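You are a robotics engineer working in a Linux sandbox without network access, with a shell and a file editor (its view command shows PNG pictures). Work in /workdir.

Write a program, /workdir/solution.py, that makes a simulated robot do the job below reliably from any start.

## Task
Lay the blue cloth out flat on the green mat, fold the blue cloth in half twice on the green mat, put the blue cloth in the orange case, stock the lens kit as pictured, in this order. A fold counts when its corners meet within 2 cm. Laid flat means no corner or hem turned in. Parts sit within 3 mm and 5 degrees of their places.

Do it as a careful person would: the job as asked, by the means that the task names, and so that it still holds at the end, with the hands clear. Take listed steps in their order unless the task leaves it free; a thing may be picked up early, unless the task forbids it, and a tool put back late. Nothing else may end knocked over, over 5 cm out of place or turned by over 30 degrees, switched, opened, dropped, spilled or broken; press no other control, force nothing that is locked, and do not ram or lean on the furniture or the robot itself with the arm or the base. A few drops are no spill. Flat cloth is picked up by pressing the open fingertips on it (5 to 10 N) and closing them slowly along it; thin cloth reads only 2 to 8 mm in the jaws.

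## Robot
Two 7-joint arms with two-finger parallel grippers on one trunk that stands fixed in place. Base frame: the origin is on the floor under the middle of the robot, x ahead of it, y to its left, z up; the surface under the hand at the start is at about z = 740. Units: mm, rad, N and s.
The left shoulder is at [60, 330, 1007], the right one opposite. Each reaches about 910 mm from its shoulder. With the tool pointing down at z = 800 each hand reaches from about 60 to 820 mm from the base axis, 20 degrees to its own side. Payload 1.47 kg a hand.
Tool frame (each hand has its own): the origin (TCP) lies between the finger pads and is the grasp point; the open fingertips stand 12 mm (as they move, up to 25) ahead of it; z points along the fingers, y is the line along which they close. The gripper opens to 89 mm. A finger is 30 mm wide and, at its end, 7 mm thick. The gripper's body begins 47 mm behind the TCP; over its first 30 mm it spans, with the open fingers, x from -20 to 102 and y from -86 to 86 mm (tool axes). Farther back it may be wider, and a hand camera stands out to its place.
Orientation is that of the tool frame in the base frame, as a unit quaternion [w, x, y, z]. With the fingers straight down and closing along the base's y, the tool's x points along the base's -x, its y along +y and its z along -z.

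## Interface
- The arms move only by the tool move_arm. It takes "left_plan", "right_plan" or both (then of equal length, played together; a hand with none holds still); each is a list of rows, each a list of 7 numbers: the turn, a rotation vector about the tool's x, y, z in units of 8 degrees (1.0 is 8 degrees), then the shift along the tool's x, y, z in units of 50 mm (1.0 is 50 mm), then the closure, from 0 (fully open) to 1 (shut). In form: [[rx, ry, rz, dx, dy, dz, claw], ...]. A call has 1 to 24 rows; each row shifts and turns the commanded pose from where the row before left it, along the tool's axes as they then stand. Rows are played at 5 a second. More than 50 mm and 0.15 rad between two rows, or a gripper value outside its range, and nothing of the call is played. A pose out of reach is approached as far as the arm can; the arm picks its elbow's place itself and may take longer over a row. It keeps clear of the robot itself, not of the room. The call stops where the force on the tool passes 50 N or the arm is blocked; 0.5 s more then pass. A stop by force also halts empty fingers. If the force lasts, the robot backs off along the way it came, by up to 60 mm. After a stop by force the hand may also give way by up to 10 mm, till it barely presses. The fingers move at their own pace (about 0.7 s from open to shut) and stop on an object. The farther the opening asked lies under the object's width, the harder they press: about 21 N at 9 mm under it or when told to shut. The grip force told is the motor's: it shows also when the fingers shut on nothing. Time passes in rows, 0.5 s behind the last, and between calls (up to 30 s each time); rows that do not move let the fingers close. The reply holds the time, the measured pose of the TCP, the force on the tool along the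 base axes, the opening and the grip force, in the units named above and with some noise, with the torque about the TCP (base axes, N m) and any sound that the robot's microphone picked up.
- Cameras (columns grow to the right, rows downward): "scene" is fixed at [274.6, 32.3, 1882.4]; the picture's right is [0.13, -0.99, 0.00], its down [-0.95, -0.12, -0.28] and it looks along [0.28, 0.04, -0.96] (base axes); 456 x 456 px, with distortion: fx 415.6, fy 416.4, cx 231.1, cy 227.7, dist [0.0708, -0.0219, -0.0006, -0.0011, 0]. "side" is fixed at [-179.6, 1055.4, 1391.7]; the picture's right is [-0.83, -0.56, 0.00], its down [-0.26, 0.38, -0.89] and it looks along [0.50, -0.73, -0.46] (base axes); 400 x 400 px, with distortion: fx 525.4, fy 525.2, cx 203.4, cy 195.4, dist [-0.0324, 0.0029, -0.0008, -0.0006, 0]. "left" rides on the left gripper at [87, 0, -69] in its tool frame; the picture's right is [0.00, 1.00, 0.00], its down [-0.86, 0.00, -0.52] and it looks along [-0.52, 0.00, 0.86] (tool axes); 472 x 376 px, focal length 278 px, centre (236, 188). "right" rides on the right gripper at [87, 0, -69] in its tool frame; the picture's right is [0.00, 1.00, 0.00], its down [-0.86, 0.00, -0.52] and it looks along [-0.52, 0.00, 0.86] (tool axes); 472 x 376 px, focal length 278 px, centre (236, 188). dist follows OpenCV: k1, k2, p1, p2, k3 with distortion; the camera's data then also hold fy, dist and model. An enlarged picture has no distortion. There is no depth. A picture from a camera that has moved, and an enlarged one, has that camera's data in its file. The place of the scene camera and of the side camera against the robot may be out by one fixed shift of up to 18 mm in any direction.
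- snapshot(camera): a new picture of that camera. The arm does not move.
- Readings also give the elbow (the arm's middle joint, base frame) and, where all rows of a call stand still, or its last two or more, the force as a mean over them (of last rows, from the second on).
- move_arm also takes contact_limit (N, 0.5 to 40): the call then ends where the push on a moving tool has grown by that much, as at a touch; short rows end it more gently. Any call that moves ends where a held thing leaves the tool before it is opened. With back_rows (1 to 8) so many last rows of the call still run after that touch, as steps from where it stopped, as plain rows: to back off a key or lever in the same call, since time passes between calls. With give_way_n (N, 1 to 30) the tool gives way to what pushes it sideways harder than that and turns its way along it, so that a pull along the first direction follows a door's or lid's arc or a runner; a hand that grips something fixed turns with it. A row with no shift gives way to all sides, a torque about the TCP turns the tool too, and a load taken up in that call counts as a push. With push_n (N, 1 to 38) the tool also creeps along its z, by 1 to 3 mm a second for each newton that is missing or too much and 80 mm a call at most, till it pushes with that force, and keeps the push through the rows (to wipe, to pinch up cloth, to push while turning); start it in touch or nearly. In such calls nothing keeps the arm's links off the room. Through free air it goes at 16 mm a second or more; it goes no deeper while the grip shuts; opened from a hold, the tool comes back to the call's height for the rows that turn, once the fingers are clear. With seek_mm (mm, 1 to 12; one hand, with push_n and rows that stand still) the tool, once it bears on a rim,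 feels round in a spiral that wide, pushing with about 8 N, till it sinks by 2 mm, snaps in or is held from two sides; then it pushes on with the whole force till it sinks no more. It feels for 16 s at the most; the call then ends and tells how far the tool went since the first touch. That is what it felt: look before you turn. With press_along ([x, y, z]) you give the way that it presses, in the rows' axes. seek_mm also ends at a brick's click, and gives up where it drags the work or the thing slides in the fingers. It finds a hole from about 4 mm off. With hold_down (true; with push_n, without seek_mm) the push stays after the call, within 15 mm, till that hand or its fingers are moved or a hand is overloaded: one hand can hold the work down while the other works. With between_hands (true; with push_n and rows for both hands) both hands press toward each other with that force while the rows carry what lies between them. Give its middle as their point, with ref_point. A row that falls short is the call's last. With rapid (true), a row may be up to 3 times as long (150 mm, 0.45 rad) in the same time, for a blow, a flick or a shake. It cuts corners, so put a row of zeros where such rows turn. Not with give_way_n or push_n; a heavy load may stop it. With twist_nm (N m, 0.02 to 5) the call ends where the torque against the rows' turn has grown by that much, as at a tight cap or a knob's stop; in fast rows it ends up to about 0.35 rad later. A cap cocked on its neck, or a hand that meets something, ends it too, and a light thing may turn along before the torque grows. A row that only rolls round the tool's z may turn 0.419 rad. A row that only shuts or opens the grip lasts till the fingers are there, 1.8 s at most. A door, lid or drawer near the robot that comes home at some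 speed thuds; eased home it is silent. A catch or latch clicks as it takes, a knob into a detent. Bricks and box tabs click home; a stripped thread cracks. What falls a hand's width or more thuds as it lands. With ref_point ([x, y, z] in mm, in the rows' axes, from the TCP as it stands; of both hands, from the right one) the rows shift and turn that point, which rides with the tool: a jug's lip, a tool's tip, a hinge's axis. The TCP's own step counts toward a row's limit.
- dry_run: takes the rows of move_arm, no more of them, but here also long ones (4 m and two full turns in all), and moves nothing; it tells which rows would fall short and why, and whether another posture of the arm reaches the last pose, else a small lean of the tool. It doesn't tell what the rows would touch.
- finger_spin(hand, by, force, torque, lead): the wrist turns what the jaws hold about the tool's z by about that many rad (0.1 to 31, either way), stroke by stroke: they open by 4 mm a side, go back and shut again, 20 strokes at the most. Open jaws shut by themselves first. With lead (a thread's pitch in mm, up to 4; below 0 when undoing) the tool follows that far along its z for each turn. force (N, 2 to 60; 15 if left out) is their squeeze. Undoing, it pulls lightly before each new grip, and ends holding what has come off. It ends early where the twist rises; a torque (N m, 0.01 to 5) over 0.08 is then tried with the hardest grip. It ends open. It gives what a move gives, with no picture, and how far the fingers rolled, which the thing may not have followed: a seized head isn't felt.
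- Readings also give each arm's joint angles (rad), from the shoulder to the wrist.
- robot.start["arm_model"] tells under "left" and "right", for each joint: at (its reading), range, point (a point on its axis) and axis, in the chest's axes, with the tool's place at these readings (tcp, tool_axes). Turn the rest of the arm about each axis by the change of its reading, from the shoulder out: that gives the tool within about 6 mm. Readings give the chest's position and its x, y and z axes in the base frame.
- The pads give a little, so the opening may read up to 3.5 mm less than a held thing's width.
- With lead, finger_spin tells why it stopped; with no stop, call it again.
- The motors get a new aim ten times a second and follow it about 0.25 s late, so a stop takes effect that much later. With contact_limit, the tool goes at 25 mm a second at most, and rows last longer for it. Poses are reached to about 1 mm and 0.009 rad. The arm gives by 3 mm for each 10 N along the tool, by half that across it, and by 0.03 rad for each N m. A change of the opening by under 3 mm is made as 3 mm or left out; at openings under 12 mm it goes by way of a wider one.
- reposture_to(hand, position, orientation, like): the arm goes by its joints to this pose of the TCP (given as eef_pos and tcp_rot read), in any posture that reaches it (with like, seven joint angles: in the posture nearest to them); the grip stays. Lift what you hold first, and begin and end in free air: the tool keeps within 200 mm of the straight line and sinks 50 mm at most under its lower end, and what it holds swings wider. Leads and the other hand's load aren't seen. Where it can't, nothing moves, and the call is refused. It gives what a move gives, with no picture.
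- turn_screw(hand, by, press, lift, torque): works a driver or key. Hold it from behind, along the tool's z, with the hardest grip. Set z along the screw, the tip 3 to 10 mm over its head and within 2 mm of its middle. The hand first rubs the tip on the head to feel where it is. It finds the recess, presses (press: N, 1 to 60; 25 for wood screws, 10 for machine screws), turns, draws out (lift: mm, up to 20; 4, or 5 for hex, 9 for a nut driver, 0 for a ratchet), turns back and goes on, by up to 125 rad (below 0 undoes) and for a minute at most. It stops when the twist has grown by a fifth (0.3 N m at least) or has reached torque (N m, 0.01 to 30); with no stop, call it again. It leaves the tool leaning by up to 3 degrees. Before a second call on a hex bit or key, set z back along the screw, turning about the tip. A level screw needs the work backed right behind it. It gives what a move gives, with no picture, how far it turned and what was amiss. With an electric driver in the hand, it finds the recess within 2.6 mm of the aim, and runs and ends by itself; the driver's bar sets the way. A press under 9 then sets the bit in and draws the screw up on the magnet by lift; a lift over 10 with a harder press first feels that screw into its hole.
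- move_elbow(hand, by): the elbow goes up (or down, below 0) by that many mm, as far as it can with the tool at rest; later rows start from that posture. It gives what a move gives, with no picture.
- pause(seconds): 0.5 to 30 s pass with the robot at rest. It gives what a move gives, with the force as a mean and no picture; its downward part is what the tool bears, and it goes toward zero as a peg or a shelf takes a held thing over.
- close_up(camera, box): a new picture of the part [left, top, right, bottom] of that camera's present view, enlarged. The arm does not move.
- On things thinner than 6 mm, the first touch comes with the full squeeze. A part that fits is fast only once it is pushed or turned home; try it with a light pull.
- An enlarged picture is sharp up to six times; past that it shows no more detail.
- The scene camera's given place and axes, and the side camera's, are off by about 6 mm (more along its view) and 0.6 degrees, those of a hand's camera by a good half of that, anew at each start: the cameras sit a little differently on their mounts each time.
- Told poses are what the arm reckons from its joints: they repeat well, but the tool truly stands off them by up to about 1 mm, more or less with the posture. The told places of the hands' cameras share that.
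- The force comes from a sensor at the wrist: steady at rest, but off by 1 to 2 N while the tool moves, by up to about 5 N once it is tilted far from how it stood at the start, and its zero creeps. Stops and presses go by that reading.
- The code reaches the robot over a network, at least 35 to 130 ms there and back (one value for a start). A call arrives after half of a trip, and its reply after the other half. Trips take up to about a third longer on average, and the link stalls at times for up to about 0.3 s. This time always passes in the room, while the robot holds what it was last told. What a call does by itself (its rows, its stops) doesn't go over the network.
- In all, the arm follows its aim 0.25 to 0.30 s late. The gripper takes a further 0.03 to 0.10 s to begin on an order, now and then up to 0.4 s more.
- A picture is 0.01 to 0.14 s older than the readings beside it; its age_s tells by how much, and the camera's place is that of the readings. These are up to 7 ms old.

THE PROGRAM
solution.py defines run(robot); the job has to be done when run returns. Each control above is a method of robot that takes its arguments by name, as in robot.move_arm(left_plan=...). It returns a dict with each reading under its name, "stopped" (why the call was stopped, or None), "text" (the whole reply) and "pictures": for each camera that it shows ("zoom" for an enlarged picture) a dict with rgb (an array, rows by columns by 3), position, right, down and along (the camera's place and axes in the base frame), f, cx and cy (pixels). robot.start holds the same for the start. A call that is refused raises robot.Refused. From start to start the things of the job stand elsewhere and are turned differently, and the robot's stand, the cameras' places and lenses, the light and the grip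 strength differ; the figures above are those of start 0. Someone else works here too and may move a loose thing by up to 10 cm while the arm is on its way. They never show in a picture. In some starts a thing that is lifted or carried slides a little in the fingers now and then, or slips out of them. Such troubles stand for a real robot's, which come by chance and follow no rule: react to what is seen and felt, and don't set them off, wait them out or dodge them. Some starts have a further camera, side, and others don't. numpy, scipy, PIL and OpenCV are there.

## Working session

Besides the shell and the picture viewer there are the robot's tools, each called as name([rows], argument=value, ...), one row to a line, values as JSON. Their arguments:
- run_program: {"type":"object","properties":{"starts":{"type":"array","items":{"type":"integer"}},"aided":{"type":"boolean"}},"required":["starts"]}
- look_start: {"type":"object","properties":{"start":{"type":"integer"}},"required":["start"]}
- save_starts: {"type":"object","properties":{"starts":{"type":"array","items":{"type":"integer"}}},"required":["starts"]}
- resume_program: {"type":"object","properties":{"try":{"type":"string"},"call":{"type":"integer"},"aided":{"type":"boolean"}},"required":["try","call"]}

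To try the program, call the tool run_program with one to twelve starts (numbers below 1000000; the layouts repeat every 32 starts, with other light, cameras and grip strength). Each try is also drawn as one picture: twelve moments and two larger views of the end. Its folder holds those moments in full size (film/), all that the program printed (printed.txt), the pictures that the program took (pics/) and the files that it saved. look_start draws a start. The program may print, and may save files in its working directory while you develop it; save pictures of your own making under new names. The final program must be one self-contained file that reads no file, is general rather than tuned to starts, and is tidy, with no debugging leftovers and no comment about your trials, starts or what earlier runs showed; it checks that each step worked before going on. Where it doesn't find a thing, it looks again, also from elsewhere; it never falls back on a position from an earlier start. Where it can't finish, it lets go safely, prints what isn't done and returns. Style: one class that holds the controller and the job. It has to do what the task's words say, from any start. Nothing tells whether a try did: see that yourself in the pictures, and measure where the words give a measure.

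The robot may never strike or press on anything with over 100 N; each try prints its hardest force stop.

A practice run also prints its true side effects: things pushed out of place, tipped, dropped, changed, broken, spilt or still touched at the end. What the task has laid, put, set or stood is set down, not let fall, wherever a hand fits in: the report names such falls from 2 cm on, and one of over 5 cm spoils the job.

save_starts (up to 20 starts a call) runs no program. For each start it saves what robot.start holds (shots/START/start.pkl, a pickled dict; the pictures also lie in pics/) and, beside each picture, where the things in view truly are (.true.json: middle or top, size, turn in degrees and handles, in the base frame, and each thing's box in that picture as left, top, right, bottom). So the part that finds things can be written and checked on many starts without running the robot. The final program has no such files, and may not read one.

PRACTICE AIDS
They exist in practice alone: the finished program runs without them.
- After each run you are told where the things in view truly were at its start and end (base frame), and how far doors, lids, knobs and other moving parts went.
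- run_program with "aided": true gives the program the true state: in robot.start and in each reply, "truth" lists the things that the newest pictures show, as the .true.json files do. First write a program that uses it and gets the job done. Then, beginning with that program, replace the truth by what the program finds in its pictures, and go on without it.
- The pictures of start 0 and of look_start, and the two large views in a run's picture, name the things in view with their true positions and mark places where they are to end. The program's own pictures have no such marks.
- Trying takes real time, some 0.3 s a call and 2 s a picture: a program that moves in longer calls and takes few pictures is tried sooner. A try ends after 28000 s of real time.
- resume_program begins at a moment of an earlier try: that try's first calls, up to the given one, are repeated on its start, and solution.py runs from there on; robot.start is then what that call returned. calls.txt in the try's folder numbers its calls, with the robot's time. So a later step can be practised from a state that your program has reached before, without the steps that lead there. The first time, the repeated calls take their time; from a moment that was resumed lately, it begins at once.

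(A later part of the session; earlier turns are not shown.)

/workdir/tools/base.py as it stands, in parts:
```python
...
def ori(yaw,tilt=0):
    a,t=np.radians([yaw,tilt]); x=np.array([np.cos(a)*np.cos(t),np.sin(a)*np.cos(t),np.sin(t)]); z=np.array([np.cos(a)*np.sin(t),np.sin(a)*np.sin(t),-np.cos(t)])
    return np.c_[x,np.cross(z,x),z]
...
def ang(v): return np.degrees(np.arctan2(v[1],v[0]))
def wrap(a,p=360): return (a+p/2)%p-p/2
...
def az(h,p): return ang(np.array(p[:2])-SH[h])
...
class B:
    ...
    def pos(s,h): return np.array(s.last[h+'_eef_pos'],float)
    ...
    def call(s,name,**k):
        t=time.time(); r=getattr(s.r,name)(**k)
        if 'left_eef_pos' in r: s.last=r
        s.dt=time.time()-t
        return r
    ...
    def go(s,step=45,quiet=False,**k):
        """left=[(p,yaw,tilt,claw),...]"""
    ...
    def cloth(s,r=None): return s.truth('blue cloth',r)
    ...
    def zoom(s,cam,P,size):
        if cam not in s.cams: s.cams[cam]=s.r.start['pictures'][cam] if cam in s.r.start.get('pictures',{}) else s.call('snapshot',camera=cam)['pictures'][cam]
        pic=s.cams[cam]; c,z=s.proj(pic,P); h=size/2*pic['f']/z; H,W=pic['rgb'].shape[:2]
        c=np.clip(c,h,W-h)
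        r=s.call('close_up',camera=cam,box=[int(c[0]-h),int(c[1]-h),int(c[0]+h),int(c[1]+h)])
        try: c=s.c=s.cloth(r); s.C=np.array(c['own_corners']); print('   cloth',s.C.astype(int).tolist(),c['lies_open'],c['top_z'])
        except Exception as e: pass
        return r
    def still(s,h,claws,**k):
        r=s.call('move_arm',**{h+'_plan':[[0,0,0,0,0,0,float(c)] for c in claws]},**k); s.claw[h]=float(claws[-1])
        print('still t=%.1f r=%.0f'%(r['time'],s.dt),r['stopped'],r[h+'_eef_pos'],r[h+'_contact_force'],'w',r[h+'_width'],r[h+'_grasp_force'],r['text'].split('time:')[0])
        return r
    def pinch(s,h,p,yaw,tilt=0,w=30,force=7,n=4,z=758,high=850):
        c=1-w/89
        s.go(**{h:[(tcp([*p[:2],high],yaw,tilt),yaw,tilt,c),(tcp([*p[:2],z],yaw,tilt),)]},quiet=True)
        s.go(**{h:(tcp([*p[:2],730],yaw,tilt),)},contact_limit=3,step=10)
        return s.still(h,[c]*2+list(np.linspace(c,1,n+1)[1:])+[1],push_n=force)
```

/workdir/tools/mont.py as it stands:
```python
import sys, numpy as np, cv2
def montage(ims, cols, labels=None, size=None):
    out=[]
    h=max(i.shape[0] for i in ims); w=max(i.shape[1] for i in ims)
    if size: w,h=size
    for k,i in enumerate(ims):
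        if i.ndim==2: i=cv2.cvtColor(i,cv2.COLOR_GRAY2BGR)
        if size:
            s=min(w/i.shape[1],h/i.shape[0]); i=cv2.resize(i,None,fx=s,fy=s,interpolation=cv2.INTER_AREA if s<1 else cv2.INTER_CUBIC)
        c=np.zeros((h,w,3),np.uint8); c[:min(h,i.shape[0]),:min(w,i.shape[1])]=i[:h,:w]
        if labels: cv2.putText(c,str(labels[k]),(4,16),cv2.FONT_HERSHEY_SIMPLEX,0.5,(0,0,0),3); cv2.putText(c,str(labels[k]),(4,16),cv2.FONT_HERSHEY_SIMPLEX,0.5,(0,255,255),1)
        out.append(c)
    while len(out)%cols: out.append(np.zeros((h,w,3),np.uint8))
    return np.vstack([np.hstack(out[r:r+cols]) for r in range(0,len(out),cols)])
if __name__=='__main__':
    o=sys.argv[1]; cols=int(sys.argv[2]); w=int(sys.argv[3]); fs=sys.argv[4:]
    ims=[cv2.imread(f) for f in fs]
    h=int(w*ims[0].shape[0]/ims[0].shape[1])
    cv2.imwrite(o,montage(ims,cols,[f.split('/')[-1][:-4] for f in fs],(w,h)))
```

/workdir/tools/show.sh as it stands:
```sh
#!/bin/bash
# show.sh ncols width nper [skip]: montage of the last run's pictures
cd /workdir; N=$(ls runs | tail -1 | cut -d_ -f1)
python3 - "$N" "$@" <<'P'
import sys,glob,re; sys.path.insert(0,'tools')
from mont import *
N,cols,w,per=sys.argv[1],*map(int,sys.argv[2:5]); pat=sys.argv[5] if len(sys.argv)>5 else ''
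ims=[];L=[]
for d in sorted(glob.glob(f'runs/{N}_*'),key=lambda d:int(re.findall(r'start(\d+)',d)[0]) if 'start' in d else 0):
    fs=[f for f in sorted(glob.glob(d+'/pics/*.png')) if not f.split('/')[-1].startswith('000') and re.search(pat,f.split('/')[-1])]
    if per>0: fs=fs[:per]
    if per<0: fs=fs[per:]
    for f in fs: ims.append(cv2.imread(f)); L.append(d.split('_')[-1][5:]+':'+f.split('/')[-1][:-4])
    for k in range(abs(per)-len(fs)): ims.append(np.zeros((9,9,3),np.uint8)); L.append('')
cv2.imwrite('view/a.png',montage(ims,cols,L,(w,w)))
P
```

resume_program(try="007_start4", call=13, aided=true)

```text
start 4: the program ran to its end; ended at 42 s after 12 calls; force stops 0; side effects: lk cloth is still touched; picture: runs/008_start4/film.png
truly, at the start (base frame, mm): blue cloth middle [691.0, 106.0, 760.0], its own corners [[667.0, 211.0, 745.0], [649.0, 127.0, 741.0], [657.0, 1.0, 741.0], [754.0, 132.0, 741.0]], 22% lying open; green mat top [725.0, 5.0, 740.0], turned 90.0 degrees; orange case top [677.0, -203.0, 744.0], turned 83.0 degrees; lens kit case middle [673.0, -241.0, 754.0], turned -97.0 degrees; lens fluid bottle middle [636.0, -12.0, 778.0], turned -131.0 degrees; swab tube middle [482.0, -136.0, 781.0], turned 146.0 degrees; tissue pot middle [485.0, -227.0, 763.0], turned -95.0 degrees; pen torch middle [436.0, -50.0, 772.0], turned -126.0 degrees; pocket microscope middle [591.0, -435.0, 764.0], turned -172.0 degrees
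truly, at the end (base frame, mm): blue cloth middle [526.0, 298.0, 1007.0], its own corners [[503.0, 145.0, 971.0], [523.0, 330.0, 844.0], [517.0, 438.0, 1065.0], [523.0, 224.0, 1055.0]], 24% lying open; green mat top [725.0, 5.0, 740.0], turned 90.0 degrees; orange case top [677.0, -203.0, 744.0], turned 83.0 degrees; lens kit case middle [673.0, -241.0, 754.0], turned -97.0 degrees; lens fluid bottle middle [630.0, -16.0, 778.0], turned -133.0 degrees; swab tube middle [482.0, -136.0, 781.0], turned 146.0 degrees; tissue pot middle [485.0, -227.0, 763.0], turned -95.0 degrees; pen torch middle [436.0, -50.0, 772.0], turned -126.0 degrees; pocket microscope middle [591.0, -435.0, 764.0], turned -172.0 degrees
   cloth [[559, 233, 745], [504, 302, 757], [547, 523, 791], [602, 327, 743]] 0.33 812.0
[[559. 233. 745.]
 [504. 302. 757.]
 [547. 523. 791.]
 [602. 327. 743.]]
go 8 t=29.5 r=4  r e[0.1 0.2 0.5] 0.3 F[0.3, -0.1, 0.1] w88.8
go 3 t=34.4 r=4 stopped in row 3 (right hand): the force on the tool changed by as muc r e[ 0.5  0.7 10.8] 0.1 F[0.4, 0.1, 0.7] w50.1
still t=37.0 r=5 None [585.5, 340.3, 770.3] [-0.4, -0.4, 6.7] w 28.9 1.3 
go 14 t=40.6 r=10  l e[ 0.   0.4 -0.3] 0.1 F[0.1, -0.4, 0.2] w2.0 r e[ 0.5  2.7 -7.3] 0.8 F[0.4, 0.1, 0.2] w2.3
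go 10 t=42.0 r=4 stopped in row 2 (left hand): the force on the tool changed by as much l e[ -0.4 -88.9  -0.7] 0.1 F[0.1, -2.0, 0.0] w3.2
[ 519.6  451.1 1089.3] [ 520.3  224.3 1083.2]
   cloth [[505, 146, 971], [525, 330, 844], [517, 437, 1065], [523, 224, 1055]] 0.23 1082.0
   cloth [[504, 145, 971], [523, 330, 844], [517, 438, 1065], [523, 224, 1055]] 0.24 1082.0
```

```bash
cd /workdir; ls runs | tail -1; tools/show.sh 4 400 -4
```

```text
008_start4
```

View /workdir/view/a.png

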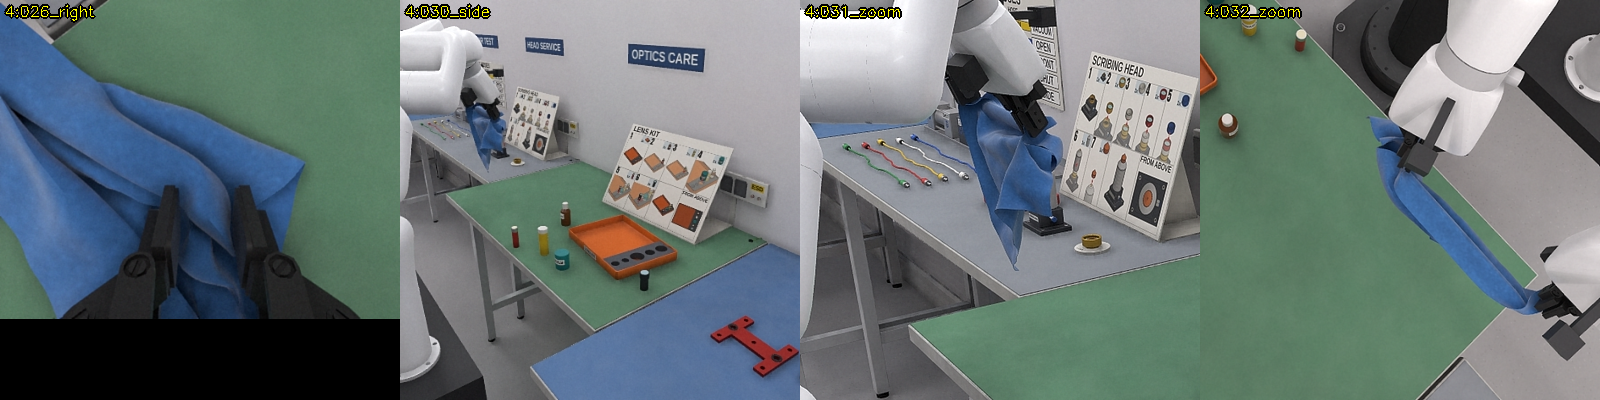

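```bash
cd /workdir; python3 - <<'E'
s=open('tools/base.py').read()
s=s.replace("""        return s.still(h,[c]*2+list(np.linspace(c,1,n+1)[1:])+[1],push_n=force)
""","""        r=s.still(h,[c]*2+list(np.linspace(c,1,n+1)[1:])+[1],push_n=force)
        for i in range(3):
            if r[h+'_width']>4.5: r=s.still(h,[1,1],push_n=force)
        return r
""")
open('tools/base.py','w').write(s)
E
cat > exp.py <<'E'
def run(robot):
    b=B(robot)
    b.go(left=[([470,385,1020],),([470,385,990],),([680,385,800],)],right=[([470,160,1020],),([470,160,990],),([680,160,790],30,30)],step=25)
    b.zoom('scene',[560,270,740],500)
    b.still('right',[.4,.4])
    b.go(right=[([640,130,900],),([450,0,1000],30,20)])
    b.zoom('scene',[560,270,740],500)
    C=b.C; v=np.array(b.c['centre'][:2])-C[1,:2]; v/=np.linalg.norm(v); p=C[1,:2]+30*v
    yaw=45+wrap(ang(v)-45,90)
    r=b.pinch('right',p,yaw,15,50,7,8)
    b.call('snapshot',camera='right')
    b.go(left=[([660,385,900],0,0),([520,420,1090],0,20)],right=[([*p,880],),([520,200,1090],20,30)],step=30)
    b.go(left=[([520,540,1090],)],step=10,contact_limit=3)
    print(b.pos('left'),b.pos('right'))
    b.zoom('side',[520,330,950],550)
    b.zoom('scene',[520,330,950],550)
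E
cat tools/base.py exp.py > solution.py; tail -3 runs/008_start4/calls.txt
```

```text
23 42.1 s snapshot
24 42.1 s close_up
25 42.2 s close_up
```

resume_program(try="008_start4", call=22, aided=true)

```text
start 4: the program ran to its end; ended at 66 s after 16 calls; force stops 0; side effects: lk cloth is still touched; picture: runs/009_start4/film.png
truly, at the start (base frame, mm): blue cloth middle [691.0, 106.0, 760.0], its own corners [[667.0, 211.0, 745.0], [649.0, 127.0, 741.0], [657.0, 1.0, 741.0], [754.0, 132.0, 741.0]], 22% lying open; green mat top [725.0, 5.0, 740.0], turned 90.0 degrees; orange case top [677.0, -203.0, 744.0], turned 83.0 degrees; lens kit case middle [673.0, -241.0, 754.0], turned -97.0 degrees; lens fluid bottle middle [636.0, -12.0, 778.0], turned -131.0 degrees; swab tube middle [482.0, -136.0, 781.0], turned 146.0 degrees; tissue pot middle [485.0, -227.0, 763.0], turned -95.0 degrees; pen torch middle [436.0, -50.0, 772.0], turned -126.0 degrees; pocket microscope middle [591.0, -435.0, 764.0], turned -172.0 degrees
truly, at the end (base frame, mm): blue cloth middle [542.0, 531.0, 886.0], its own corners [[596.0, 434.0, 741.0], [558.0, 604.0, 824.0], [524.0, 530.0, 1049.0], [559.0, 587.0, 822.0]], 15% lying open; green mat top [725.0, 5.0, 740.0], turned 90.0 degrees; orange case top [677.0, -203.0, 744.0], turned 83.0 degrees; lens kit case middle [673.0, -241.0, 754.0], turned -97.0 degrees; lens fluid bottle middle [630.0, -16.0, 778.0], turned -133.0 degrees; swab tube middle [482.0, -136.0, 781.0], turned 146.0 degrees; tissue pot middle [485.0, -227.0, 763.0], turned -95.0 degrees; pen torch middle [436.0, -50.0, 772.0], turned -126.0 degrees; pocket microscope middle [591.0, -435.0, 764.0], turned -172.0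 degrees; burnt lens middle [785.0, 640.0, 755.0], turned 90.0 degrees; lens coaster middle [785.0, 640.0, 743.0], turned -90.0 degrees
go 19 t=46.4 r=15  l e[-0.4  0.4 -0.9] 0.2 F[0.2, -0.9, 0.0] w2.9 r e[-0.3 -1.6 -0.4] 0.3 F[0.4, 1.0, -0.1] w2.3
   cloth [[606, 82, 741], [479, 279, 741], [678, 371, 772], [682, 159, 761]] 0.58 789.0
still t=47.9 r=4 None [679.1, 159.0, 789.7] [0.2, 0.1, 0.3] w 53.6 0.0 
go 9 t=50.3 r=5  r e[ 0.3 -1.  -2. ] 0.3 F[0.1, -0.1, -0.6] w53.6
   cloth [[606, 82, 741], [480, 280, 741], [680, 371, 768], [694, 153, 755]] 0.59 784.0
go 16 t=54.5 r=3  r e[-11.5 -49.7 141.3] 0.1 F[0.1, 0.0, 0.0] w49.7
still t=55.9 r=3 None [499.2, 229.0, 895.7] [0.0, 0.0, 0.0] w 49.7 0.1 
still t=57.5 r=3 None [499.5, 230.2, 894.2] [0.1, 0.0, 0.1] w 0.0 20.8 
go 12 t=60.7 r=8  l e[0.5 1.4 0.3] 0.3 F[0.3, 0.1, 0.2] w2.0 r e[-1.1 -0.5  0.2] 0.3 F[0.2, -0.2, 0.4] w0.0
go 12 t=66.1 r=10  l e[ 0.1  0.2 -0.3] 0.2 F[0.1, 0.1, -0.4] w2.0
[ 520.1  540.2 1089.7] [ 519.3  199.4 1089.8]
   cloth [[596, 434, 741], [558, 605, 824], [524, 530, 1049], [560, 589, 822]] 0.15 1075.0
   cloth [[596, 434, 741], [558, 604, 824], [524, 530, 1049], [560, 588, 822]] 0.15 1075.0
```

```bash
cd /workdir; ls runs | tail -1; tools/show.sh 6 320 -6
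```

```text
009_start4
```

View /workdir/view/a.png

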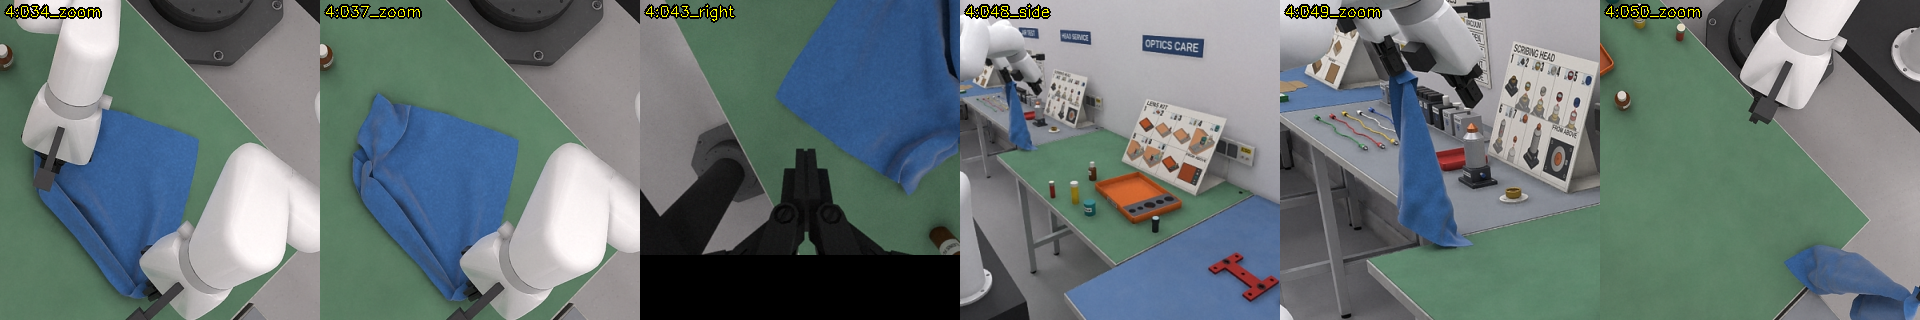

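```bash
cd /workdir; cat >> tools/base.py <<'E'
    def corner(s,h,i,yaw0,tilt,dep=30,w=50,mode=0,**k):
        C=s.C; v=np.array(s.c['centre'][:2])-C[i,:2]; v/=np.linalg.norm(v); p=C[i,:2]+dep*v
        s.pinch(h,p,yaw0+wrap(ang(v)+mode-yaw0,90),tilt,w,7,8,**k); return p
E
cat > exp.py <<'E'
def run(robot):
    b=B(robot)
    b.still('left',[.4,.4])
    b.go(left=[([680,385,900],),([500,560,1000],30,0)])
    b.zoom('scene',[560,270,740],500)
    p=b.corner('right',1,45,15)
    b.go(right=[([*p,800],),([480,120,800],30,15)],step=25)
    b.zoom('scene',[560,270,740],500)
    q=b.corner('left',2,0,0)
    b.go(left=[([*q,900],0,0),([480,420,1090],0,20)],right=[([480,120,900],),([480,200,1090],20,30)],step=30)
    b.go(left=[([480,540,1090],)],step=10,contact_limit=3)
    print(b.pos('left'),b.pos('right'))
    b.zoom('side',[520,330,950],550)
    d=b.pos('left')[1]-b.pos('right')[1]-6
    b.go(left=[([440,90+d,1090],),([440,90+d,1040],),([740,90+d,780],0,0)],right=[([440,90,1090],),([440,90,1040],),([740,90,780],20,25)],step=25)
    b.zoom('scene',[590,240,740],500)
    b.go(left=(None,None,None,.4),right=(None,None,None,.4))
    b.go(left=[([740,90+d,880],),([450,560,1050],30,0)],right=[([740,90,880],),([400,-150,1050],20,0)])
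    b.zoom('scene',[590,240,740],500)
E
cat tools/base.py exp.py > solution.py; sed -n 20,29p runs/009_start4/calls.txt
```

```text
20 36.8 s snapshot
21 40.4 s move_arm
22 41.8 s move_arm
23 46.4 s move_arm
24 46.4 s snapshot
25 46.5 s close_up
26 47.9 s move_arm
27 50.3 s move_arm
28 50.4 s close_up
29 52.9 s move_arm
```

resume_program(try="009_start4", call=27, aided=true)

```text
start 4: the program ran to its end; ended at 89 s after 21 calls; force stops 0; side effects: none; picture: runs/010_start4/film.png
truly, at the start (base frame, mm): blue cloth middle [691.0, 106.0, 760.0], its own corners [[667.0, 211.0, 745.0], [649.0, 127.0, 741.0], [657.0, 1.0, 741.0], [754.0, 132.0, 741.0]], 22% lying open; green mat top [725.0, 5.0, 740.0], turned 90.0 degrees; orange case top [677.0, -203.0, 744.0], turned 83.0 degrees; lens kit case middle [673.0, -241.0, 754.0], turned -97.0 degrees; lens fluid bottle middle [636.0, -12.0, 778.0], turned -131.0 degrees; swab tube middle [482.0, -136.0, 781.0], turned 146.0 degrees; tissue pot middle [485.0, -227.0, 763.0], turned -95.0 degrees; pen torch middle [436.0, -50.0, 772.0], turned -126.0 degrees; pocket microscope middle [591.0, -435.0, 764.0], turned -172.0 degrees
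truly, at the end (base frame, mm): blue cloth middle [649.0, 191.0, 745.0], its own corners [[492.0, 61.0, 745.0], [732.0, 98.0, 747.0], [749.0, 312.0, 760.0], [585.0, 282.0, 740.0]], 77% lying open; green mat top [725.0, 5.0, 740.0], turned 90.0 degrees; orange case top [677.0, -203.0, 744.0], turned 83.0 degrees; lens kit case middle [673.0, -241.0, 754.0], turned -97.0 degrees; lens fluid bottle middle [630.0, -16.0, 778.0], turned -133.0 degrees; swab tube middle [482.0, -136.0, 781.0], turned 146.0 degrees; tissue pot middle [485.0, -227.0, 763.0], turned -95.0 degrees; pen torch middle [436.0, -50.0, 772.0], turned -126.0 degrees; pocket microscope middle [591.0, -435.0, 764.0], turned -172.0 degrees
still t=51.7 r=3 None [679.2, 385.4, 799.0] [0.4, 0.2, 0.3] w 53.6 0.0 
go 10 t=54.5 r=2  l e[0.9 1.  0.1] 0.2 F[0.0, -0.1, 0.2] w53.6
   cloth [[606, 82, 741], [480, 280, 741], [691, 355, 761], [694, 153, 755]] 0.6 782.0
go 3 t=58.9 r=2 stopped in row 3 (right hand): the force on the tool changed by as muc r e[-0.5  0.5  9.8] 0.2 F[0.3, 0.1, 1.2] w49.7
still t=62.7 r=7 None [511.8, 280.8, 768.5] [0.2, -0.8, 7.6] w 2.0 27.5 
go 9 t=65.1 r=7  r e[-0.9 -1.5 -5.4] 0.8 F[0.2, -0.1, 0.1] w2.0
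   cloth [[614, 62, 741], [468, 127, 757], [516, 360, 749], [674, 145, 748]] 0.5 784.0
go 3 t=69.2 r=3 stopped in row 3 (left hand): the force on the tool changed by as much l e[0.5 0.5 9.2] 0.0 F[-0.1, 0.2, 0.7] w49.7
still t=73.6 r=10 None [527.8, 330.3, 765.9] [-0.5, -2.0, 7.0] w 2.0 27.6 
go 13 t=76.8 r=9  l e[-1.2 -5.  -3.9] 0.1 F[2.5, -9.0, 0.6] w2.0 r e[-3.4  5.1 -0.6] 0.9 F[-1.3, 9.2, -0.3] w2.0
go 13 t=78.0 r=3 stopped in row 2 (left hand): the force on the tool changed by as much l e[  -0.6 -123.7   -3.7] 0.4 F[0.8, -5.0, 0.3] w2.0
[ 479.4  416.3 1086.3] [ 473.   208.3 1090.1]
   cloth [[419, 202, 816], [474, 223, 1052], [489, 419, 1062], [546, 422, 847]] 0.13 1091.0
go 24 t=83.5 r=15  l e[-1.   0.7  0.2] 0.6 F[0.9, -4.2, 0.7] w2.0 r e[-1.2 -1.8  1.1] 0.2 F[-1.2, 4.5, 0.4] w2.0
   cloth [[492, 61, 745], [735, 102, 751], [740, 295, 754], [584, 282, 740]] 0.73 781.0
go 1 t=85.9 r=6  l e[-0.5  5.4 -1.2] 0.7 F[0.2, -0.1, 0.0] w53.6 r e[ 2.9 -2.8  0. ] 0.5 F[0.2, -0.2, 0.2] w53.6
go 13 t=89.3 r=4  l e[-1.   0.3 -0.6] 0.3 F[0.1, 0.0, 0.0] w53.6 r e[-1.4  0.5  0.1] 0.1 F[-0.1, -0.3, 0.4] w53.6
   cloth [[492, 61, 745], [732, 98, 747], [749, 312, 760], [585, 282, 740]] 0.77 780.0
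```

```bash
cd /workdir; ls runs | tail -1; tools/show.sh 5 380 -5 zoom
```

```text
010_start4
```

View /workdir/view/a.png

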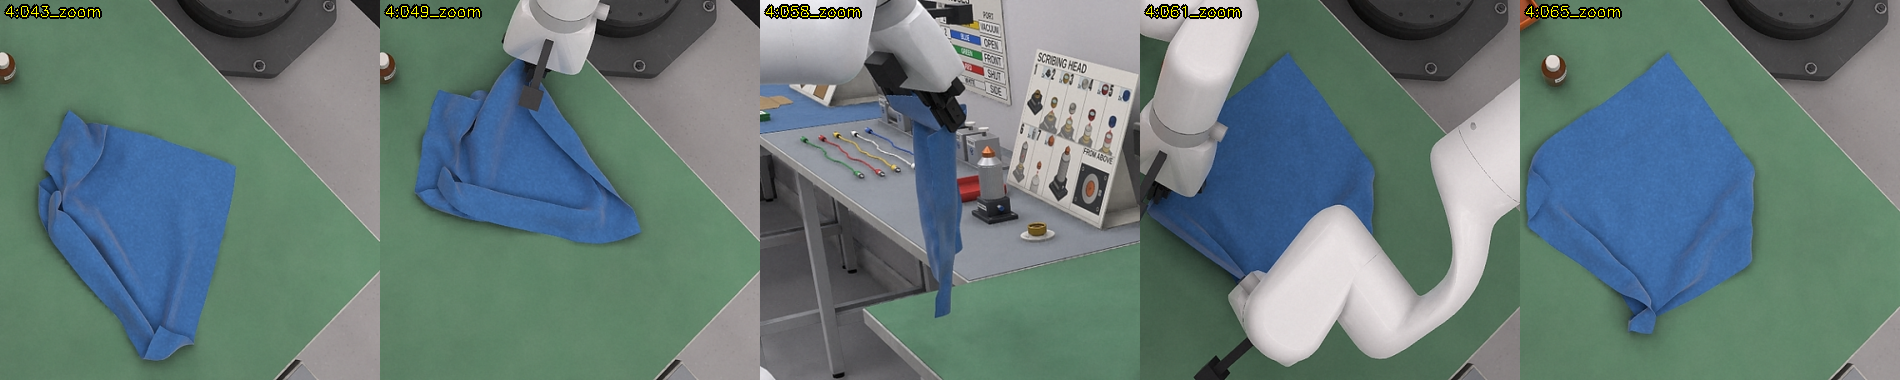

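```bash
cd /workdir; cat >> tools/base.py <<'E'
    def top(s,c,H=560,name=None,half=(235,270)):
        R=ori(0,19); cam=np.array([c[0],c[1],740+H]); s.go(left=(cam-R@[87,0,-69],0,19,0),quiet=True)
        r=s.call('close_up',camera='left',box=[91,5,381,236]); pic=r['pictures']['zoom']
        try: s.c=s.cloth(r); s.C=np.array(s.c['own_corners']); print('   cloth',s.C.astype(int).tolist(),s.c['lies_open'],s.c['top_z'])
        except Exception: pass
        return pic
def project(pic,P):
    d=np.asarray(P,float)-pic['position']; z=d@pic['along']
    return np.stack([pic['cx']+pic['f']*(d@pic['right'])/z,pic['cy']+pic['f']*(d@pic['down'])/z],-1)
def ortho(pic,lo,hi,z=741,res=1.):
    X,Y=np.meshgrid(np.arange(lo[0],hi[0],res),np.arange(lo[1],hi[1],res)); uv=project(pic,np.stack([X,Y,X*0+z],-1)).astype(np.float32)-.5
    return cv2.remap(pic['rgb'],uv[...,0],uv[...,1],cv2.INTER_LINEAR)
def cmask(im):
    f=cv2.GaussianBlur(im.astype(np.float32),(0,0),.8)+2; r,g,b=f[...,0],f[...,1],f[...,2]
    m=(((b-g)/(b+g)>.07)&((b-r)/(b+r)>.12)).astype(np.uint8)
    n,l,st,_=cv2.connectedComponentsWithStats(m); return (l==1+np.argmax(st[1:,4])).astype(np.uint8)
E
cat >> tools/base.py <<'E'
def edge_pinch(b,h,p,n,tilt=0,inset=6,w=50,yaw0=None,**k):
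    """p on the hem, n inward normal"""
    q=np.array(p[:2])+np.array(n)*(inset+w/2)
    yaw0=az(h,p) if yaw0 is None else yaw0
    yaw=yaw0+wrap(ang(n)+90-yaw0,180); b.pinch(h,q,yaw,tilt,w,k.pop('force',7),k.pop('nn',8),**k); return q,yaw
E
cat > exp.py <<'E'
def run(robot):
    b=B(robot)
    pic=b.top([600,200]); lo=np.array([380,-60]); im=ortho(pic,lo,[850,480]); m=cmask(im)
    c=max(cv2.findContours(m,cv2.RETR_EXTERNAL,cv2.CHAIN_APPROX_NONE)[0],key=len); print((cv2.approxPolyDP(c,3,True)[:,0]+lo).tolist(),m.sum())
    A=b.C[0,:2]; pts=c[:,0]+lo; d=np.linalg.norm(pts-A,axis=1); near=pts[(abs(d-150)<2)]; P=near[np.argmax(near[:,1])]
    e=(P-A)/np.linalg.norm(P-A); n=np.array([e[1],-e[0]]); print(A,P,e,n)
    b.go(left=([500,400,1000],60,0))
    qr,yr=edge_pinch(b,'right',A+18*e,n,15,yaw0=90)
    ql,yl=edge_pinch(b,'left',A+165*e,n,0,yaw0=90)
    b.call('snapshot',camera='left')
    D=np.linalg.norm(ql-qr)
    b.go(left=[([*ql,850],),([420,90+D,1100],90,0)],right=[([*qr,850],),([420,90,1100],90,15)],step=30)
    b.zoom('side',[520,330,950],550)
    b.go(left=[([420,90+D,1060],),([700,90+D,775],)],right=[([420,90,1060],),([700,90,778],)],step=25)
    b.go(left=(None,None,None,.4),right=(None,None,None,.4))
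    b.go(left=[([700,90+D,880],),([500,400,1050],30,0)],right=[([700,90,880],),([400,-150,1050],20,0)])
    pic=b.top([580,220])
E
cat tools/base.py exp.py > solution.py; tail -2 runs/010_start4/calls.txt
```

```text
47 89.3 s move_arm
48 89.4 s close_up
```

resume_program(try="010_start4", call=47, aided=true)

```text
start 4: the program ran to its end; ended at 137 s after 24 calls; force stops 0; side effects: none; picture: runs/011_start4/film.png
truly, at the start (base frame, mm): blue cloth middle [691.0, 106.0, 760.0], its own corners [[667.0, 211.0, 745.0], [649.0, 127.0, 741.0], [657.0, 1.0, 741.0], [754.0, 132.0, 741.0]], 22% lying open; green mat top [725.0, 5.0, 740.0], turned 90.0 degrees; orange case top [677.0, -203.0, 744.0], turned 83.0 degrees; lens kit case middle [673.0, -241.0, 754.0], turned -97.0 degrees; lens fluid bottle middle [636.0, -12.0, 778.0], turned -131.0 degrees; swab tube middle [482.0, -136.0, 781.0], turned 146.0 degrees; tissue pot middle [485.0, -227.0, 763.0], turned -95.0 degrees; pen torch middle [436.0, -50.0, 772.0], turned -126.0 degrees; pocket microscope middle [591.0, -435.0, 764.0], turned -172.0 degrees
truly, at the end (base frame, mm): blue cloth middle [601.0, 207.0, 747.0], its own corners [[696.0, 65.0, 746.0], [497.0, 101.0, 741.0], [480.0, 319.0, 741.0], [638.0, 313.0, 764.0]], 61% lying open; green mat top [725.0, 5.0, 740.0], turned 90.0 degrees; orange case top [677.0, -203.0, 744.0], turned 83.0 degrees; lens kit case middle [673.0, -241.0, 754.0], turned -97.0 degrees; lens fluid bottle middle [630.0, -16.0, 778.0], turned -133.0 degrees; swab tube middle [482.0, -136.0, 781.0], turned 146.0 degrees; tissue pot middle [485.0, -227.0, 763.0], turned -95.0 degrees; pen torch middle [436.0, -50.0, 772.0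], turned -126.0 degrees; pocket microscope middle [591.0, -435.0, 764.0], turned -172.0 degrees; leaflet middle [937.0, -148.0, 873.0], turned -87.0 degrees
   cloth [[492, 61, 745], [732, 98, 747], [749, 312, 760], [585, 282, 740]] 0.77 780.0
[[732, 48], [698, 44], [609, 57], [498, 62], [517, 248], [603, 333], [616, 334], [742, 301], [762, 315], [780, 297], [757, 280], [756, 257], [765, 207], [791, 113], [766, 79]] 67131
[492.  61.] [513 211] [0.1 1. ] [ 1.  -0.1]
go 9 t=94.2 r=1  l e[ 0.6 -1.1 -0.6] 0.3 F[0.0, 0.0, 0.4] w88.8
go 3 t=99.1 r=3 stopped in row 3 (right hand): the force on the tool changed by as muc r e[0.4 0.1 9.9] 0.1 F[0.1, -0.4, 1.0] w49.7
still t=108.1 r=17 None [528.7, 82.3, 768.3] [0.1, -0.9, 6.4] w 6.8 7.2 
still t=109.0 r=2 None [528.7, 82.3, 768.3] [-0.3, -1.4, 7.6] w 6.8 7.1 
still t=110.0 r=2 None [528.7, 82.3, 768.3] [0.1, -1.0, 6.2] w 6.8 7.1 
still t=111.0 r=2 None [528.7, 82.3, 768.3] [-0.5, -1.7, 7.9] w 6.8 6.9 
go 3 t=114.9 r=4 stopped in row 3 (left hand): the force on the tool changed by as much l e[0.4 0.2 9.3] 0.2 F[0.1, 0.1, 1.0] w49.7
still t=119.2 r=10 None [546.1, 220.7, 766.2] [-3.1, 0.9, 8.6] w 10.4 27.8 
still t=120.2 r=2 None [545.9, 220.8, 766.3] [-1.0, -0.1, 6.1] w 10.4 27.9 
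still t=121.2 r=3 None [546.1, 220.7, 766.2] [-2.9, 0.8, 8.3] w 10.4 27.8 
still t=122.2 r=3 None [546.0, 220.8, 766.3] [-1.1, -0.1, 6.0] w 10.4 27.7 
go 13 t=125.5 r=11  l e[-1.5 -0.9 -3.6] 0.2 F[0.5, -1.5, -0.6] w10.4 r e[ 0.7  0.1 -0.7] 0.5 F[0.2, 1.7, 0.1] w2.3
   cloth [[411, 66, 1062], [432, 96, 838], [416, 293, 818], [390, 298, 1003]] 0.11 1087.0
go 18 t=129.9 r=12  l e[ 0.1  0.3 -0.3] 0.0 F[-0.2, -2.0, -0.7] w10.4 r e[-8.6  0.6 10.4] 0.4 F[0.4, 1.8, -0.1] w2.3
go 1 t=131.2 r=3  l e[-0.7  0.7  0.4] 0.1 F[0.2, 0.0, -0.1] w52.8 r e[-0.2 -1.2  0.2] 0.1 F[0.3, 0.1, -0.2] w53.6
go 13 t=132.8 r=2  l e[ 200.2 -162.7 -240.9] 60.0 F[0.1, 0.2, 0.1] w52.8 r e[ 291.2  239.3 -251.4] 71.4 F[0.1, 0.1, -0.1] w53.6
   cloth [[696, 65, 746], [497, 101, 741], [480, 319, 741], [638, 313, 764]] 0.61 772.0
```

```bash
cd /workdir; ls runs | tail -1; tools/show.sh 4 472 -4 'zoom|left'
```

```text
011_start4
```

View /workdir/view/a.png

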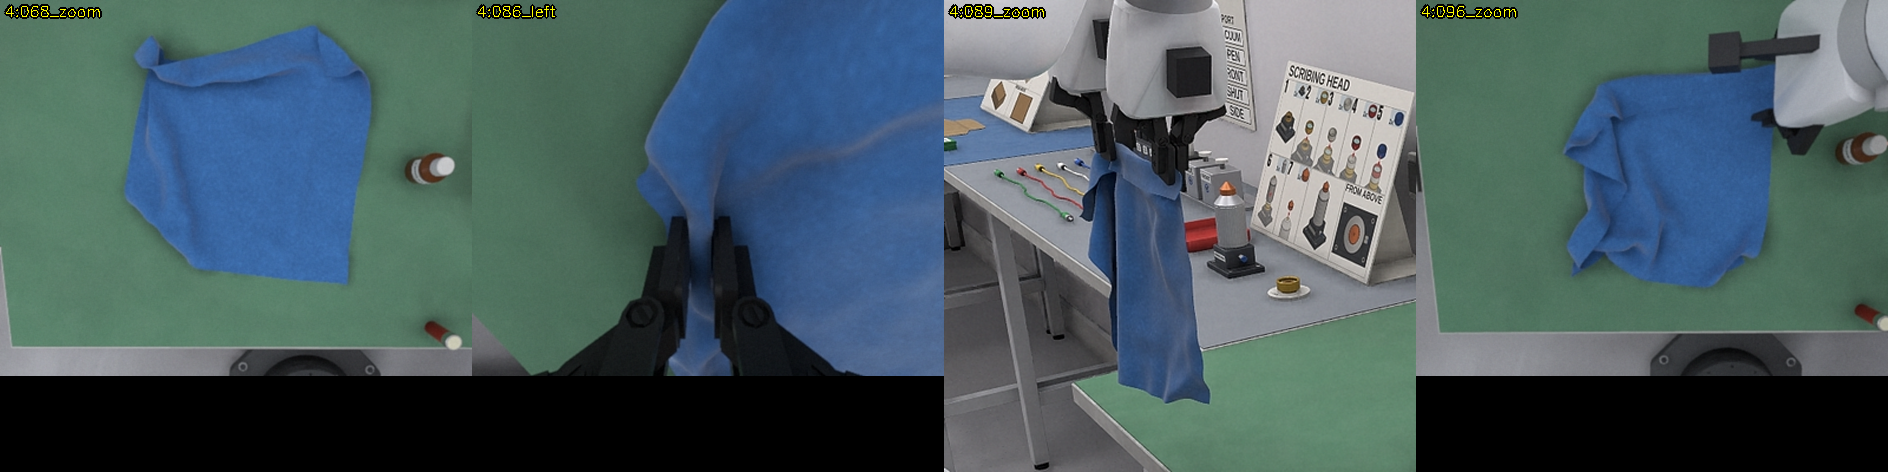

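```bash
cd /workdir; mkdir -p src; cat > src/a_head.py <<'E'
"""Lay the cloth flat, fold it twice, put it in the case and stock the lens kit.

Lengths are in mm and angles in degrees, in the robot's base frame. A hand's pose is the array
[x, y, z, yaw, tilt]: yaw is the bearing of the tool's x axis (the camera's side), and tilt leans
the fingers toward that side, so the jaws always close along a level line.
"""
from dataclasses import dataclass

import cv2
import numpy as np
from scipy.ndimage import gaussian_filter1d
from scipy.optimize import least_squares
from scipy.spatial.transform import Rotation

HANDS = ("left", "right")
SHOULDER = {"left": np.array([60.0, 330.0, 1007.0]), "right": np.array([60.0, -330.0, 1007.0])}
CAMERA_IN_TOOL = np.array([87.0, 0.0, -69.0])
FULL_OPENING = 89.0
TABLE = 740.0
CLOTH_SIDE = 300.0


class Trouble(Exception):
    """A step did not work out."""


# ---------------------------------------------------------------------------------- geometry

def unit(v):
    return np.asarray(v, float) / np.linalg.norm(v)


def heading(angle):
    return np.array([np.cos(np.radians(angle)), np.sin(np.radians(angle))])


def bearing(v):
    return float(np.degrees(np.arctan2(v[1], v[0])))


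def nearest(angle, target, period=360.0):
    """The angle that is equivalent to `angle` and nearest to `target`."""
    return target + (angle - target + period / 2) % period - period / 2


def perp(v):
    return np.array([-v[1], v[0]])


def dist(a, b):
    return float(np.linalg.norm(np.asarray(a)[:2] - np.asarray(b)[:2]))


def azimuth(hand, point):
    return bearing(np.asarray(point)[:2] - SHOULDER[hand][:2])


def tool_axes(yaw, tilt):
    out, (c, s) = heading(yaw), heading(tilt)
    x, z = np.array([*(out * c), s]), np.array([*(out * s), -c])
    return np.column_stack([x, np.cross(z, x), z])


def tip_in_tool(tilt):
    """Where the shut fingertips pinch: a leaning finger stands on its heel."""
    return np.array([-12.0 * np.clip(tilt / 8.0, -1, 1), 0.0, 25.0])


def tip_pose(point, height, yaw, tilt):
    """The pose that puts the shut fingertips `height` above a point of the table."""
    tip = np.array([point[0], point[1], TABLE + height])
    return np.array([*(tip - tool_axes(yaw, tilt) @ tip_in_tool(tilt)), yaw, tilt])


def tip_of(pose):
    return pose[:3] + tool_axes(*pose[3:]) @ tip_in_tool(pose[4])


def camera_pose(point, height, yaw, tilt):
    """The pose that puts the hand's camera `height` above a point of the table."""
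    eye = np.array([point[0], point[1], TABLE + height])
    return np.array([*(eye - tool_axes(yaw, tilt) @ CAMERA_IN_TOOL), yaw, tilt])


def reach_margin(hand, pose):
    """How much farther the arm could stretch at this pose."""
    z = tool_axes(*pose[3:])[:, 2]
    flange = pose[:3] - 247.0 * z - SHOULDER[hand]
    along = flange @ z
    return 649.0 - np.hypot(np.linalg.norm(flange - along * z) - 76.0, along)


# ---------------------------------------------------------------------------------- pictures

class View:
    """A picture with its camera."""

    def __init__(self, picture):
        self.rgb = picture["rgb"]
        self.eye = np.array(picture["position"], float)
        axes = np.column_stack([picture["right"], picture["down"], picture["along"]])
        self.axes = Rotation.from_matrix(axes).as_matrix()
        self.focal = np.array([picture["f"], picture.get("fy", picture["f"])], float)
        self.centre = np.array([picture["cx"], picture["cy"]], float) - 0.5
        self.lens = np.array(picture.get("dist", np.zeros(5)), float)

    def project(self, points):
        local = (np.asarray(points, float) - self.eye) @ self.axes
        flat = local[..., :2] / np.maximum(local[..., 2:], 1.0)
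        if self.lens.any():
            k1, k2, p1, p2, k3 = self.lens
            x, y = flat[..., 0], flat[..., 1]
            r2 = np.minimum(x * x + y * y, 1.5)
            radial = 1 + r2 * (k1 + r2 * (k2 + r2 * k3))
            flat = np.stack([x * radial + 2 * p1 * x * y + p2 * (r2 + 2 * x * x),
                             y * radial + 2 * p2 * x * y + p1 * (r2 + 2 * y * y)], -1)
        return flat * self.focal + self.centre

    def plan(self, middle, half, z=TABLE + 1, step=1.0):
        """The picture redrawn as a map of the level z."""
        origin = np.round(np.asarray(middle)[:2] - half)
        xs, ys = (o + np.arange(0, 2 * h, step) for o, h in zip(origin, np.broadcast_to(half, 2)))
        x, y = np.meshgrid(xs, ys)
        pixels = self.project(np.stack([x, y, np.full_like(x, z)], -1)).astype(np.float32)
        rgb = cv2.remap(self.rgb, pixels[..., 0], pixels[..., 1], cv2.INTER_LINEAR)
        seen = ((pixels >= 1) & (pixels <= np.array(self.rgb.shape[1::-1]) - 2)).all(-1)
        return Plan(rgb, seen, origin, step)


@dataclass
class Plan:
    """A map of a level: columns run along x and rows along y."""
    rgb: np.ndarray
    seen: np.ndarray
    origin: np.ndarray
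    step: float

    def world(self, pixels):
        return self.origin + self.step * np.asarray(pixels, float)

    def pixels(self, points):
        return (np.asarray(points, float)[..., :2] - self.origin) / self.step

    def sample(self, layer, points):
        at = np.round(self.pixels(points)).astype(int)
        return layer[np.clip(at[..., 1], 0, layer.shape[0] - 1), np.clip(at[..., 0], 0, layer.shape[1] - 1)]
E
cat > src/b_cloth.py <<'E'


# ---------------------------------------------------------------------------------- the cloth

@dataclass
class Corner:
    """A sharp turn of the cloth's outline, with the two straight runs that leave it."""
    point: np.ndarray
    edges: np.ndarray
    lengths: np.ndarray
    angle: float
    blunt: float
    clean: float

    @property
    def inward(self):
        return unit(self.edges.sum(0))

    @property
    def doubt(self):
        """Near zero for a true corner that lies flat and free."""
        return (abs(self.angle - 90) / 10 + max(self.blunt - 2.5, 0) / 2
                + max(55 - self.lengths.min(), 0) / 25 + max(65 - self.clean, 0) / 25)


class Cloth:
    """The blue cloth as it shows on a map of the table."""

    def __init__(self, plan):
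        self.plan = plan
        r, g, b = np.moveaxis(cv2.GaussianBlur(plan.rgb.astype(np.float32), (0, 0), 0.8 / plan.step) + 2, -1, 0)
        blueness = (b - g) / (b + g)
        blue = (blueness > 0.07) & ((b - r) / (b + r) > 0.15) & plan.seen
        count, labels, stats, _ = cv2.connectedComponentsWithStats(blue.astype(np.uint8))
        if count < 2 or stats[1:, 4].max() * plan.step ** 2 < 1500:
            raise Trouble("the cloth is not in view")
        body = (labels == 1 + np.argmax(stats[1:, 4])).astype(np.uint8)
        contour = max(cv2.findContours(body, cv2.RETR_EXTERNAL, cv2.CHAIN_APPROX_NONE)[0], key=len)
        self.mask = cv2.drawContours(np.zeros_like(body), [contour], -1, 1, -1)
        self.area = float(self.mask.sum()) * plan.step ** 2
        self.centre = plan.world(np.argwhere(self.mask).mean(0)[::-1])
        self.cut_off = bool((cv2.dilate(self.mask, np.ones((5, 5), np.uint8), borderValue=0).astype(bool)
                             & ~np.pad(plan.seen[1:-1, 1:-1], 1)).any())
        self.outline = self._resample(plan.world(contour[:, 0]))
        self.creases = self._creases(np.log(b), np.log(r))
        self.corners = sorted(self._corners(), key=lambda corner: corner.doubt)

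    @staticmethod
    def _resample(points):
        """The outline anticlockwise, one point to the millimetre."""
        points = gaussian_filter1d(points, 1.0, axis=0, mode="wrap")
        if cv2.contourArea(points.astype(np.float32), True) < 0:
            points = points[::-1]
        closed = np.vstack([points, points[:1]])
        run = np.r_[0, np.cumsum(np.linalg.norm(np.diff(closed, axis=0), axis=1))]
        return np.column_stack([np.interp(np.arange(run[-1]), run, closed[:, i]) for i in (0, 1)])

    def _creases(self, *channels):
        """Where shading or a hem shows that the cloth is not one smooth layer."""
        step = self.plan.step
        inner = (cv2.distanceTransform(self.mask, cv2.DIST_L2, 3) * step > 3.5).astype(np.float32)

        def blur(layer, sigma):
            weight = cv2.GaussianBlur(inner, (0, 0), sigma / step)
            return cv2.GaussianBlur(layer * inner, (0, 0), sigma / step) / np.maximum(weight, 1e-3)

        blue, red = channels
        shade = np.abs(blur(blue, 1.8) - blur(blue, 9.0)) / 0.055
        sheen = np.abs(blur(red - blue, 1.8) - blur(red - blue, 9.0)) / 0.09
        return (np.maximum(shade, sheen) > 1) & (inner > 0)

    def _straight_run(self, index, way):
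        """The line along which the outline leaves a point, and how far it keeps to it."""
        points = self.outline[(index + way * np.arange(330)) % len(self.outline)]
        length = 22
        while True:
            part = points[4:length]
            middle = part.mean(0)
            along = np.linalg.svd(part - middle, full_matrices=False)[2][0]
            along *= np.sign(along @ (part[-1] - part[0]))
            ahead = points[length:length + 6]
            if len(ahead) < 6 or np.abs((ahead - middle) @ perp(along)).max() > 2.0 + length / 100:
                return middle, along, length
            length += 4

    def _corners(self):
        line, span = self.outline, 12
        back, ahead = np.roll(line, span, 0) - line, np.roll(line, -span, 0) - line
        turn = np.degrees(np.arctan2(ahead[:, 0] * back[:, 1] - ahead[:, 1] * back[:, 0], (back * ahead).sum(1))) % 360
        sharpest = np.min([np.roll(turn, k) for k in range(-span, span + 1)], 0)
        creases = self.plan.world(np.argwhere(self.creases)[:, ::-1])
        for index in np.flatnonzero((turn == sharpest) & (turn < 135)):
            (p, a, length_a), (q, b, length_b) = self._straight_run(index, 1), self._straight_run(index, -1)
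            angle = np.degrees(np.arccos(np.clip(a @ b, -1, 1)))
            if not 30 < angle < 150:
                continue
            point = p + a * np.linalg.solve(np.column_stack([a, -b]), q - p)[0]
            gaps = np.sort(np.linalg.norm(creases - point, axis=1))
            enough = int(25 / self.plan.step ** 2)
            clean = gaps[enough] if len(gaps) > enough else CLOTH_SIDE
            blunt = np.linalg.norm(line - point, axis=1).min()
            if blunt > 8:
                point = line[index]
            yield Corner(point, np.array([a, b]), np.array([length_a, length_b], float), angle, blunt, clean)

    def along_outline(self, point, length):
        """The outline's point at that distance round from `point`, and the inward normal there."""
        line = self.outline
        index = np.argmin(np.linalg.norm(line - point, axis=1)) + int(length)
        return line[index % len(line)], perp(unit(line[(index + 12) % len(line)] - line[(index - 12) % len(line)]))

    def box(self):
        """The corners, anticlockwise, of the smallest rectangle round the cloth."""
        corners = cv2.boxPoints(cv2.minAreaRect(self.outline.astype(np.float32))).astype(float)
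        return corners if cv2.contourArea(corners.astype(np.float32), True) > 0 else corners[::-1]
E
cat > tools/vis.py <<'E'
import sys,json,glob,os; sys.path.insert(0,'/workdir/tools')
from mont import *
G={}
def load_src(*names):
    src=''.join(open(f).read() for f in sorted(glob.glob('/workdir/src/*.py')) if not names or os.path.basename(f)[0] in names)
    import types; m=types.ModuleType('sol'); sys.modules['sol']=m; exec(compile(src,'sol','exec'),m.__dict__); return m
def pic(f):
    p=json.load(open(f[:-4]+'.json')); p['rgb']=cv2.imread(f)[:,:,::-1].copy(); return p
def draw(cl,true=None,n=4):
    im=cl.plan.rgb[:,:,::-1].copy(); im=np.clip(im*(150/max(np.percentile(im,90),1)),0,255).astype(np.uint8)
    im[cl.creases]=im[cl.creases]*.6+np.array([0,0,100]); P=lambda p:tuple(int(round(v)) for v in cl.plan.pixels(p))
    if true is not None:
        for t in true: cv2.circle(im,P(t),6,(255,255,255),1)
    for c in cl.corners[:n]:
        for e,L in zip(c.edges,c.lengths): cv2.line(im,P(c.point),P(c.point+e*L),(0,255,255),1)
        cv2.putText(im,'%.1f'%c.doubt,P(c.point-c.inward*16+[-10,4]),cv2.FONT_HERSHEY_SIMPLEX,.42,(0,0,0),1)
    return im
E
python3 - <<'E'
import sys; sys.path.insert(0,'/workdir/tools')
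from vis import *
S=load_src('a','b')
ims=[]
for f,c in [('runs/011_start4/pics/068_zoom.png',(620,200)),('runs/011_start4/pics/096_zoom.png',(600,200)),('runs/010_start4/pics/043_zoom.png',(600,220))]+[(f'runs/007_start{k}/pics/004_zoom.png',json.load(open(f'shots/{k}/pics/000_scene.true.json'))['things'][0]['centre'][:2]) for k in range(12)]:
    cl=S.Cloth(S.View(pic(f)).plan(c,180)); ims.append(draw(cl))
cv2.imwrite('view/a.png',montage(ims,5))
E
```

```text
(no output)
```

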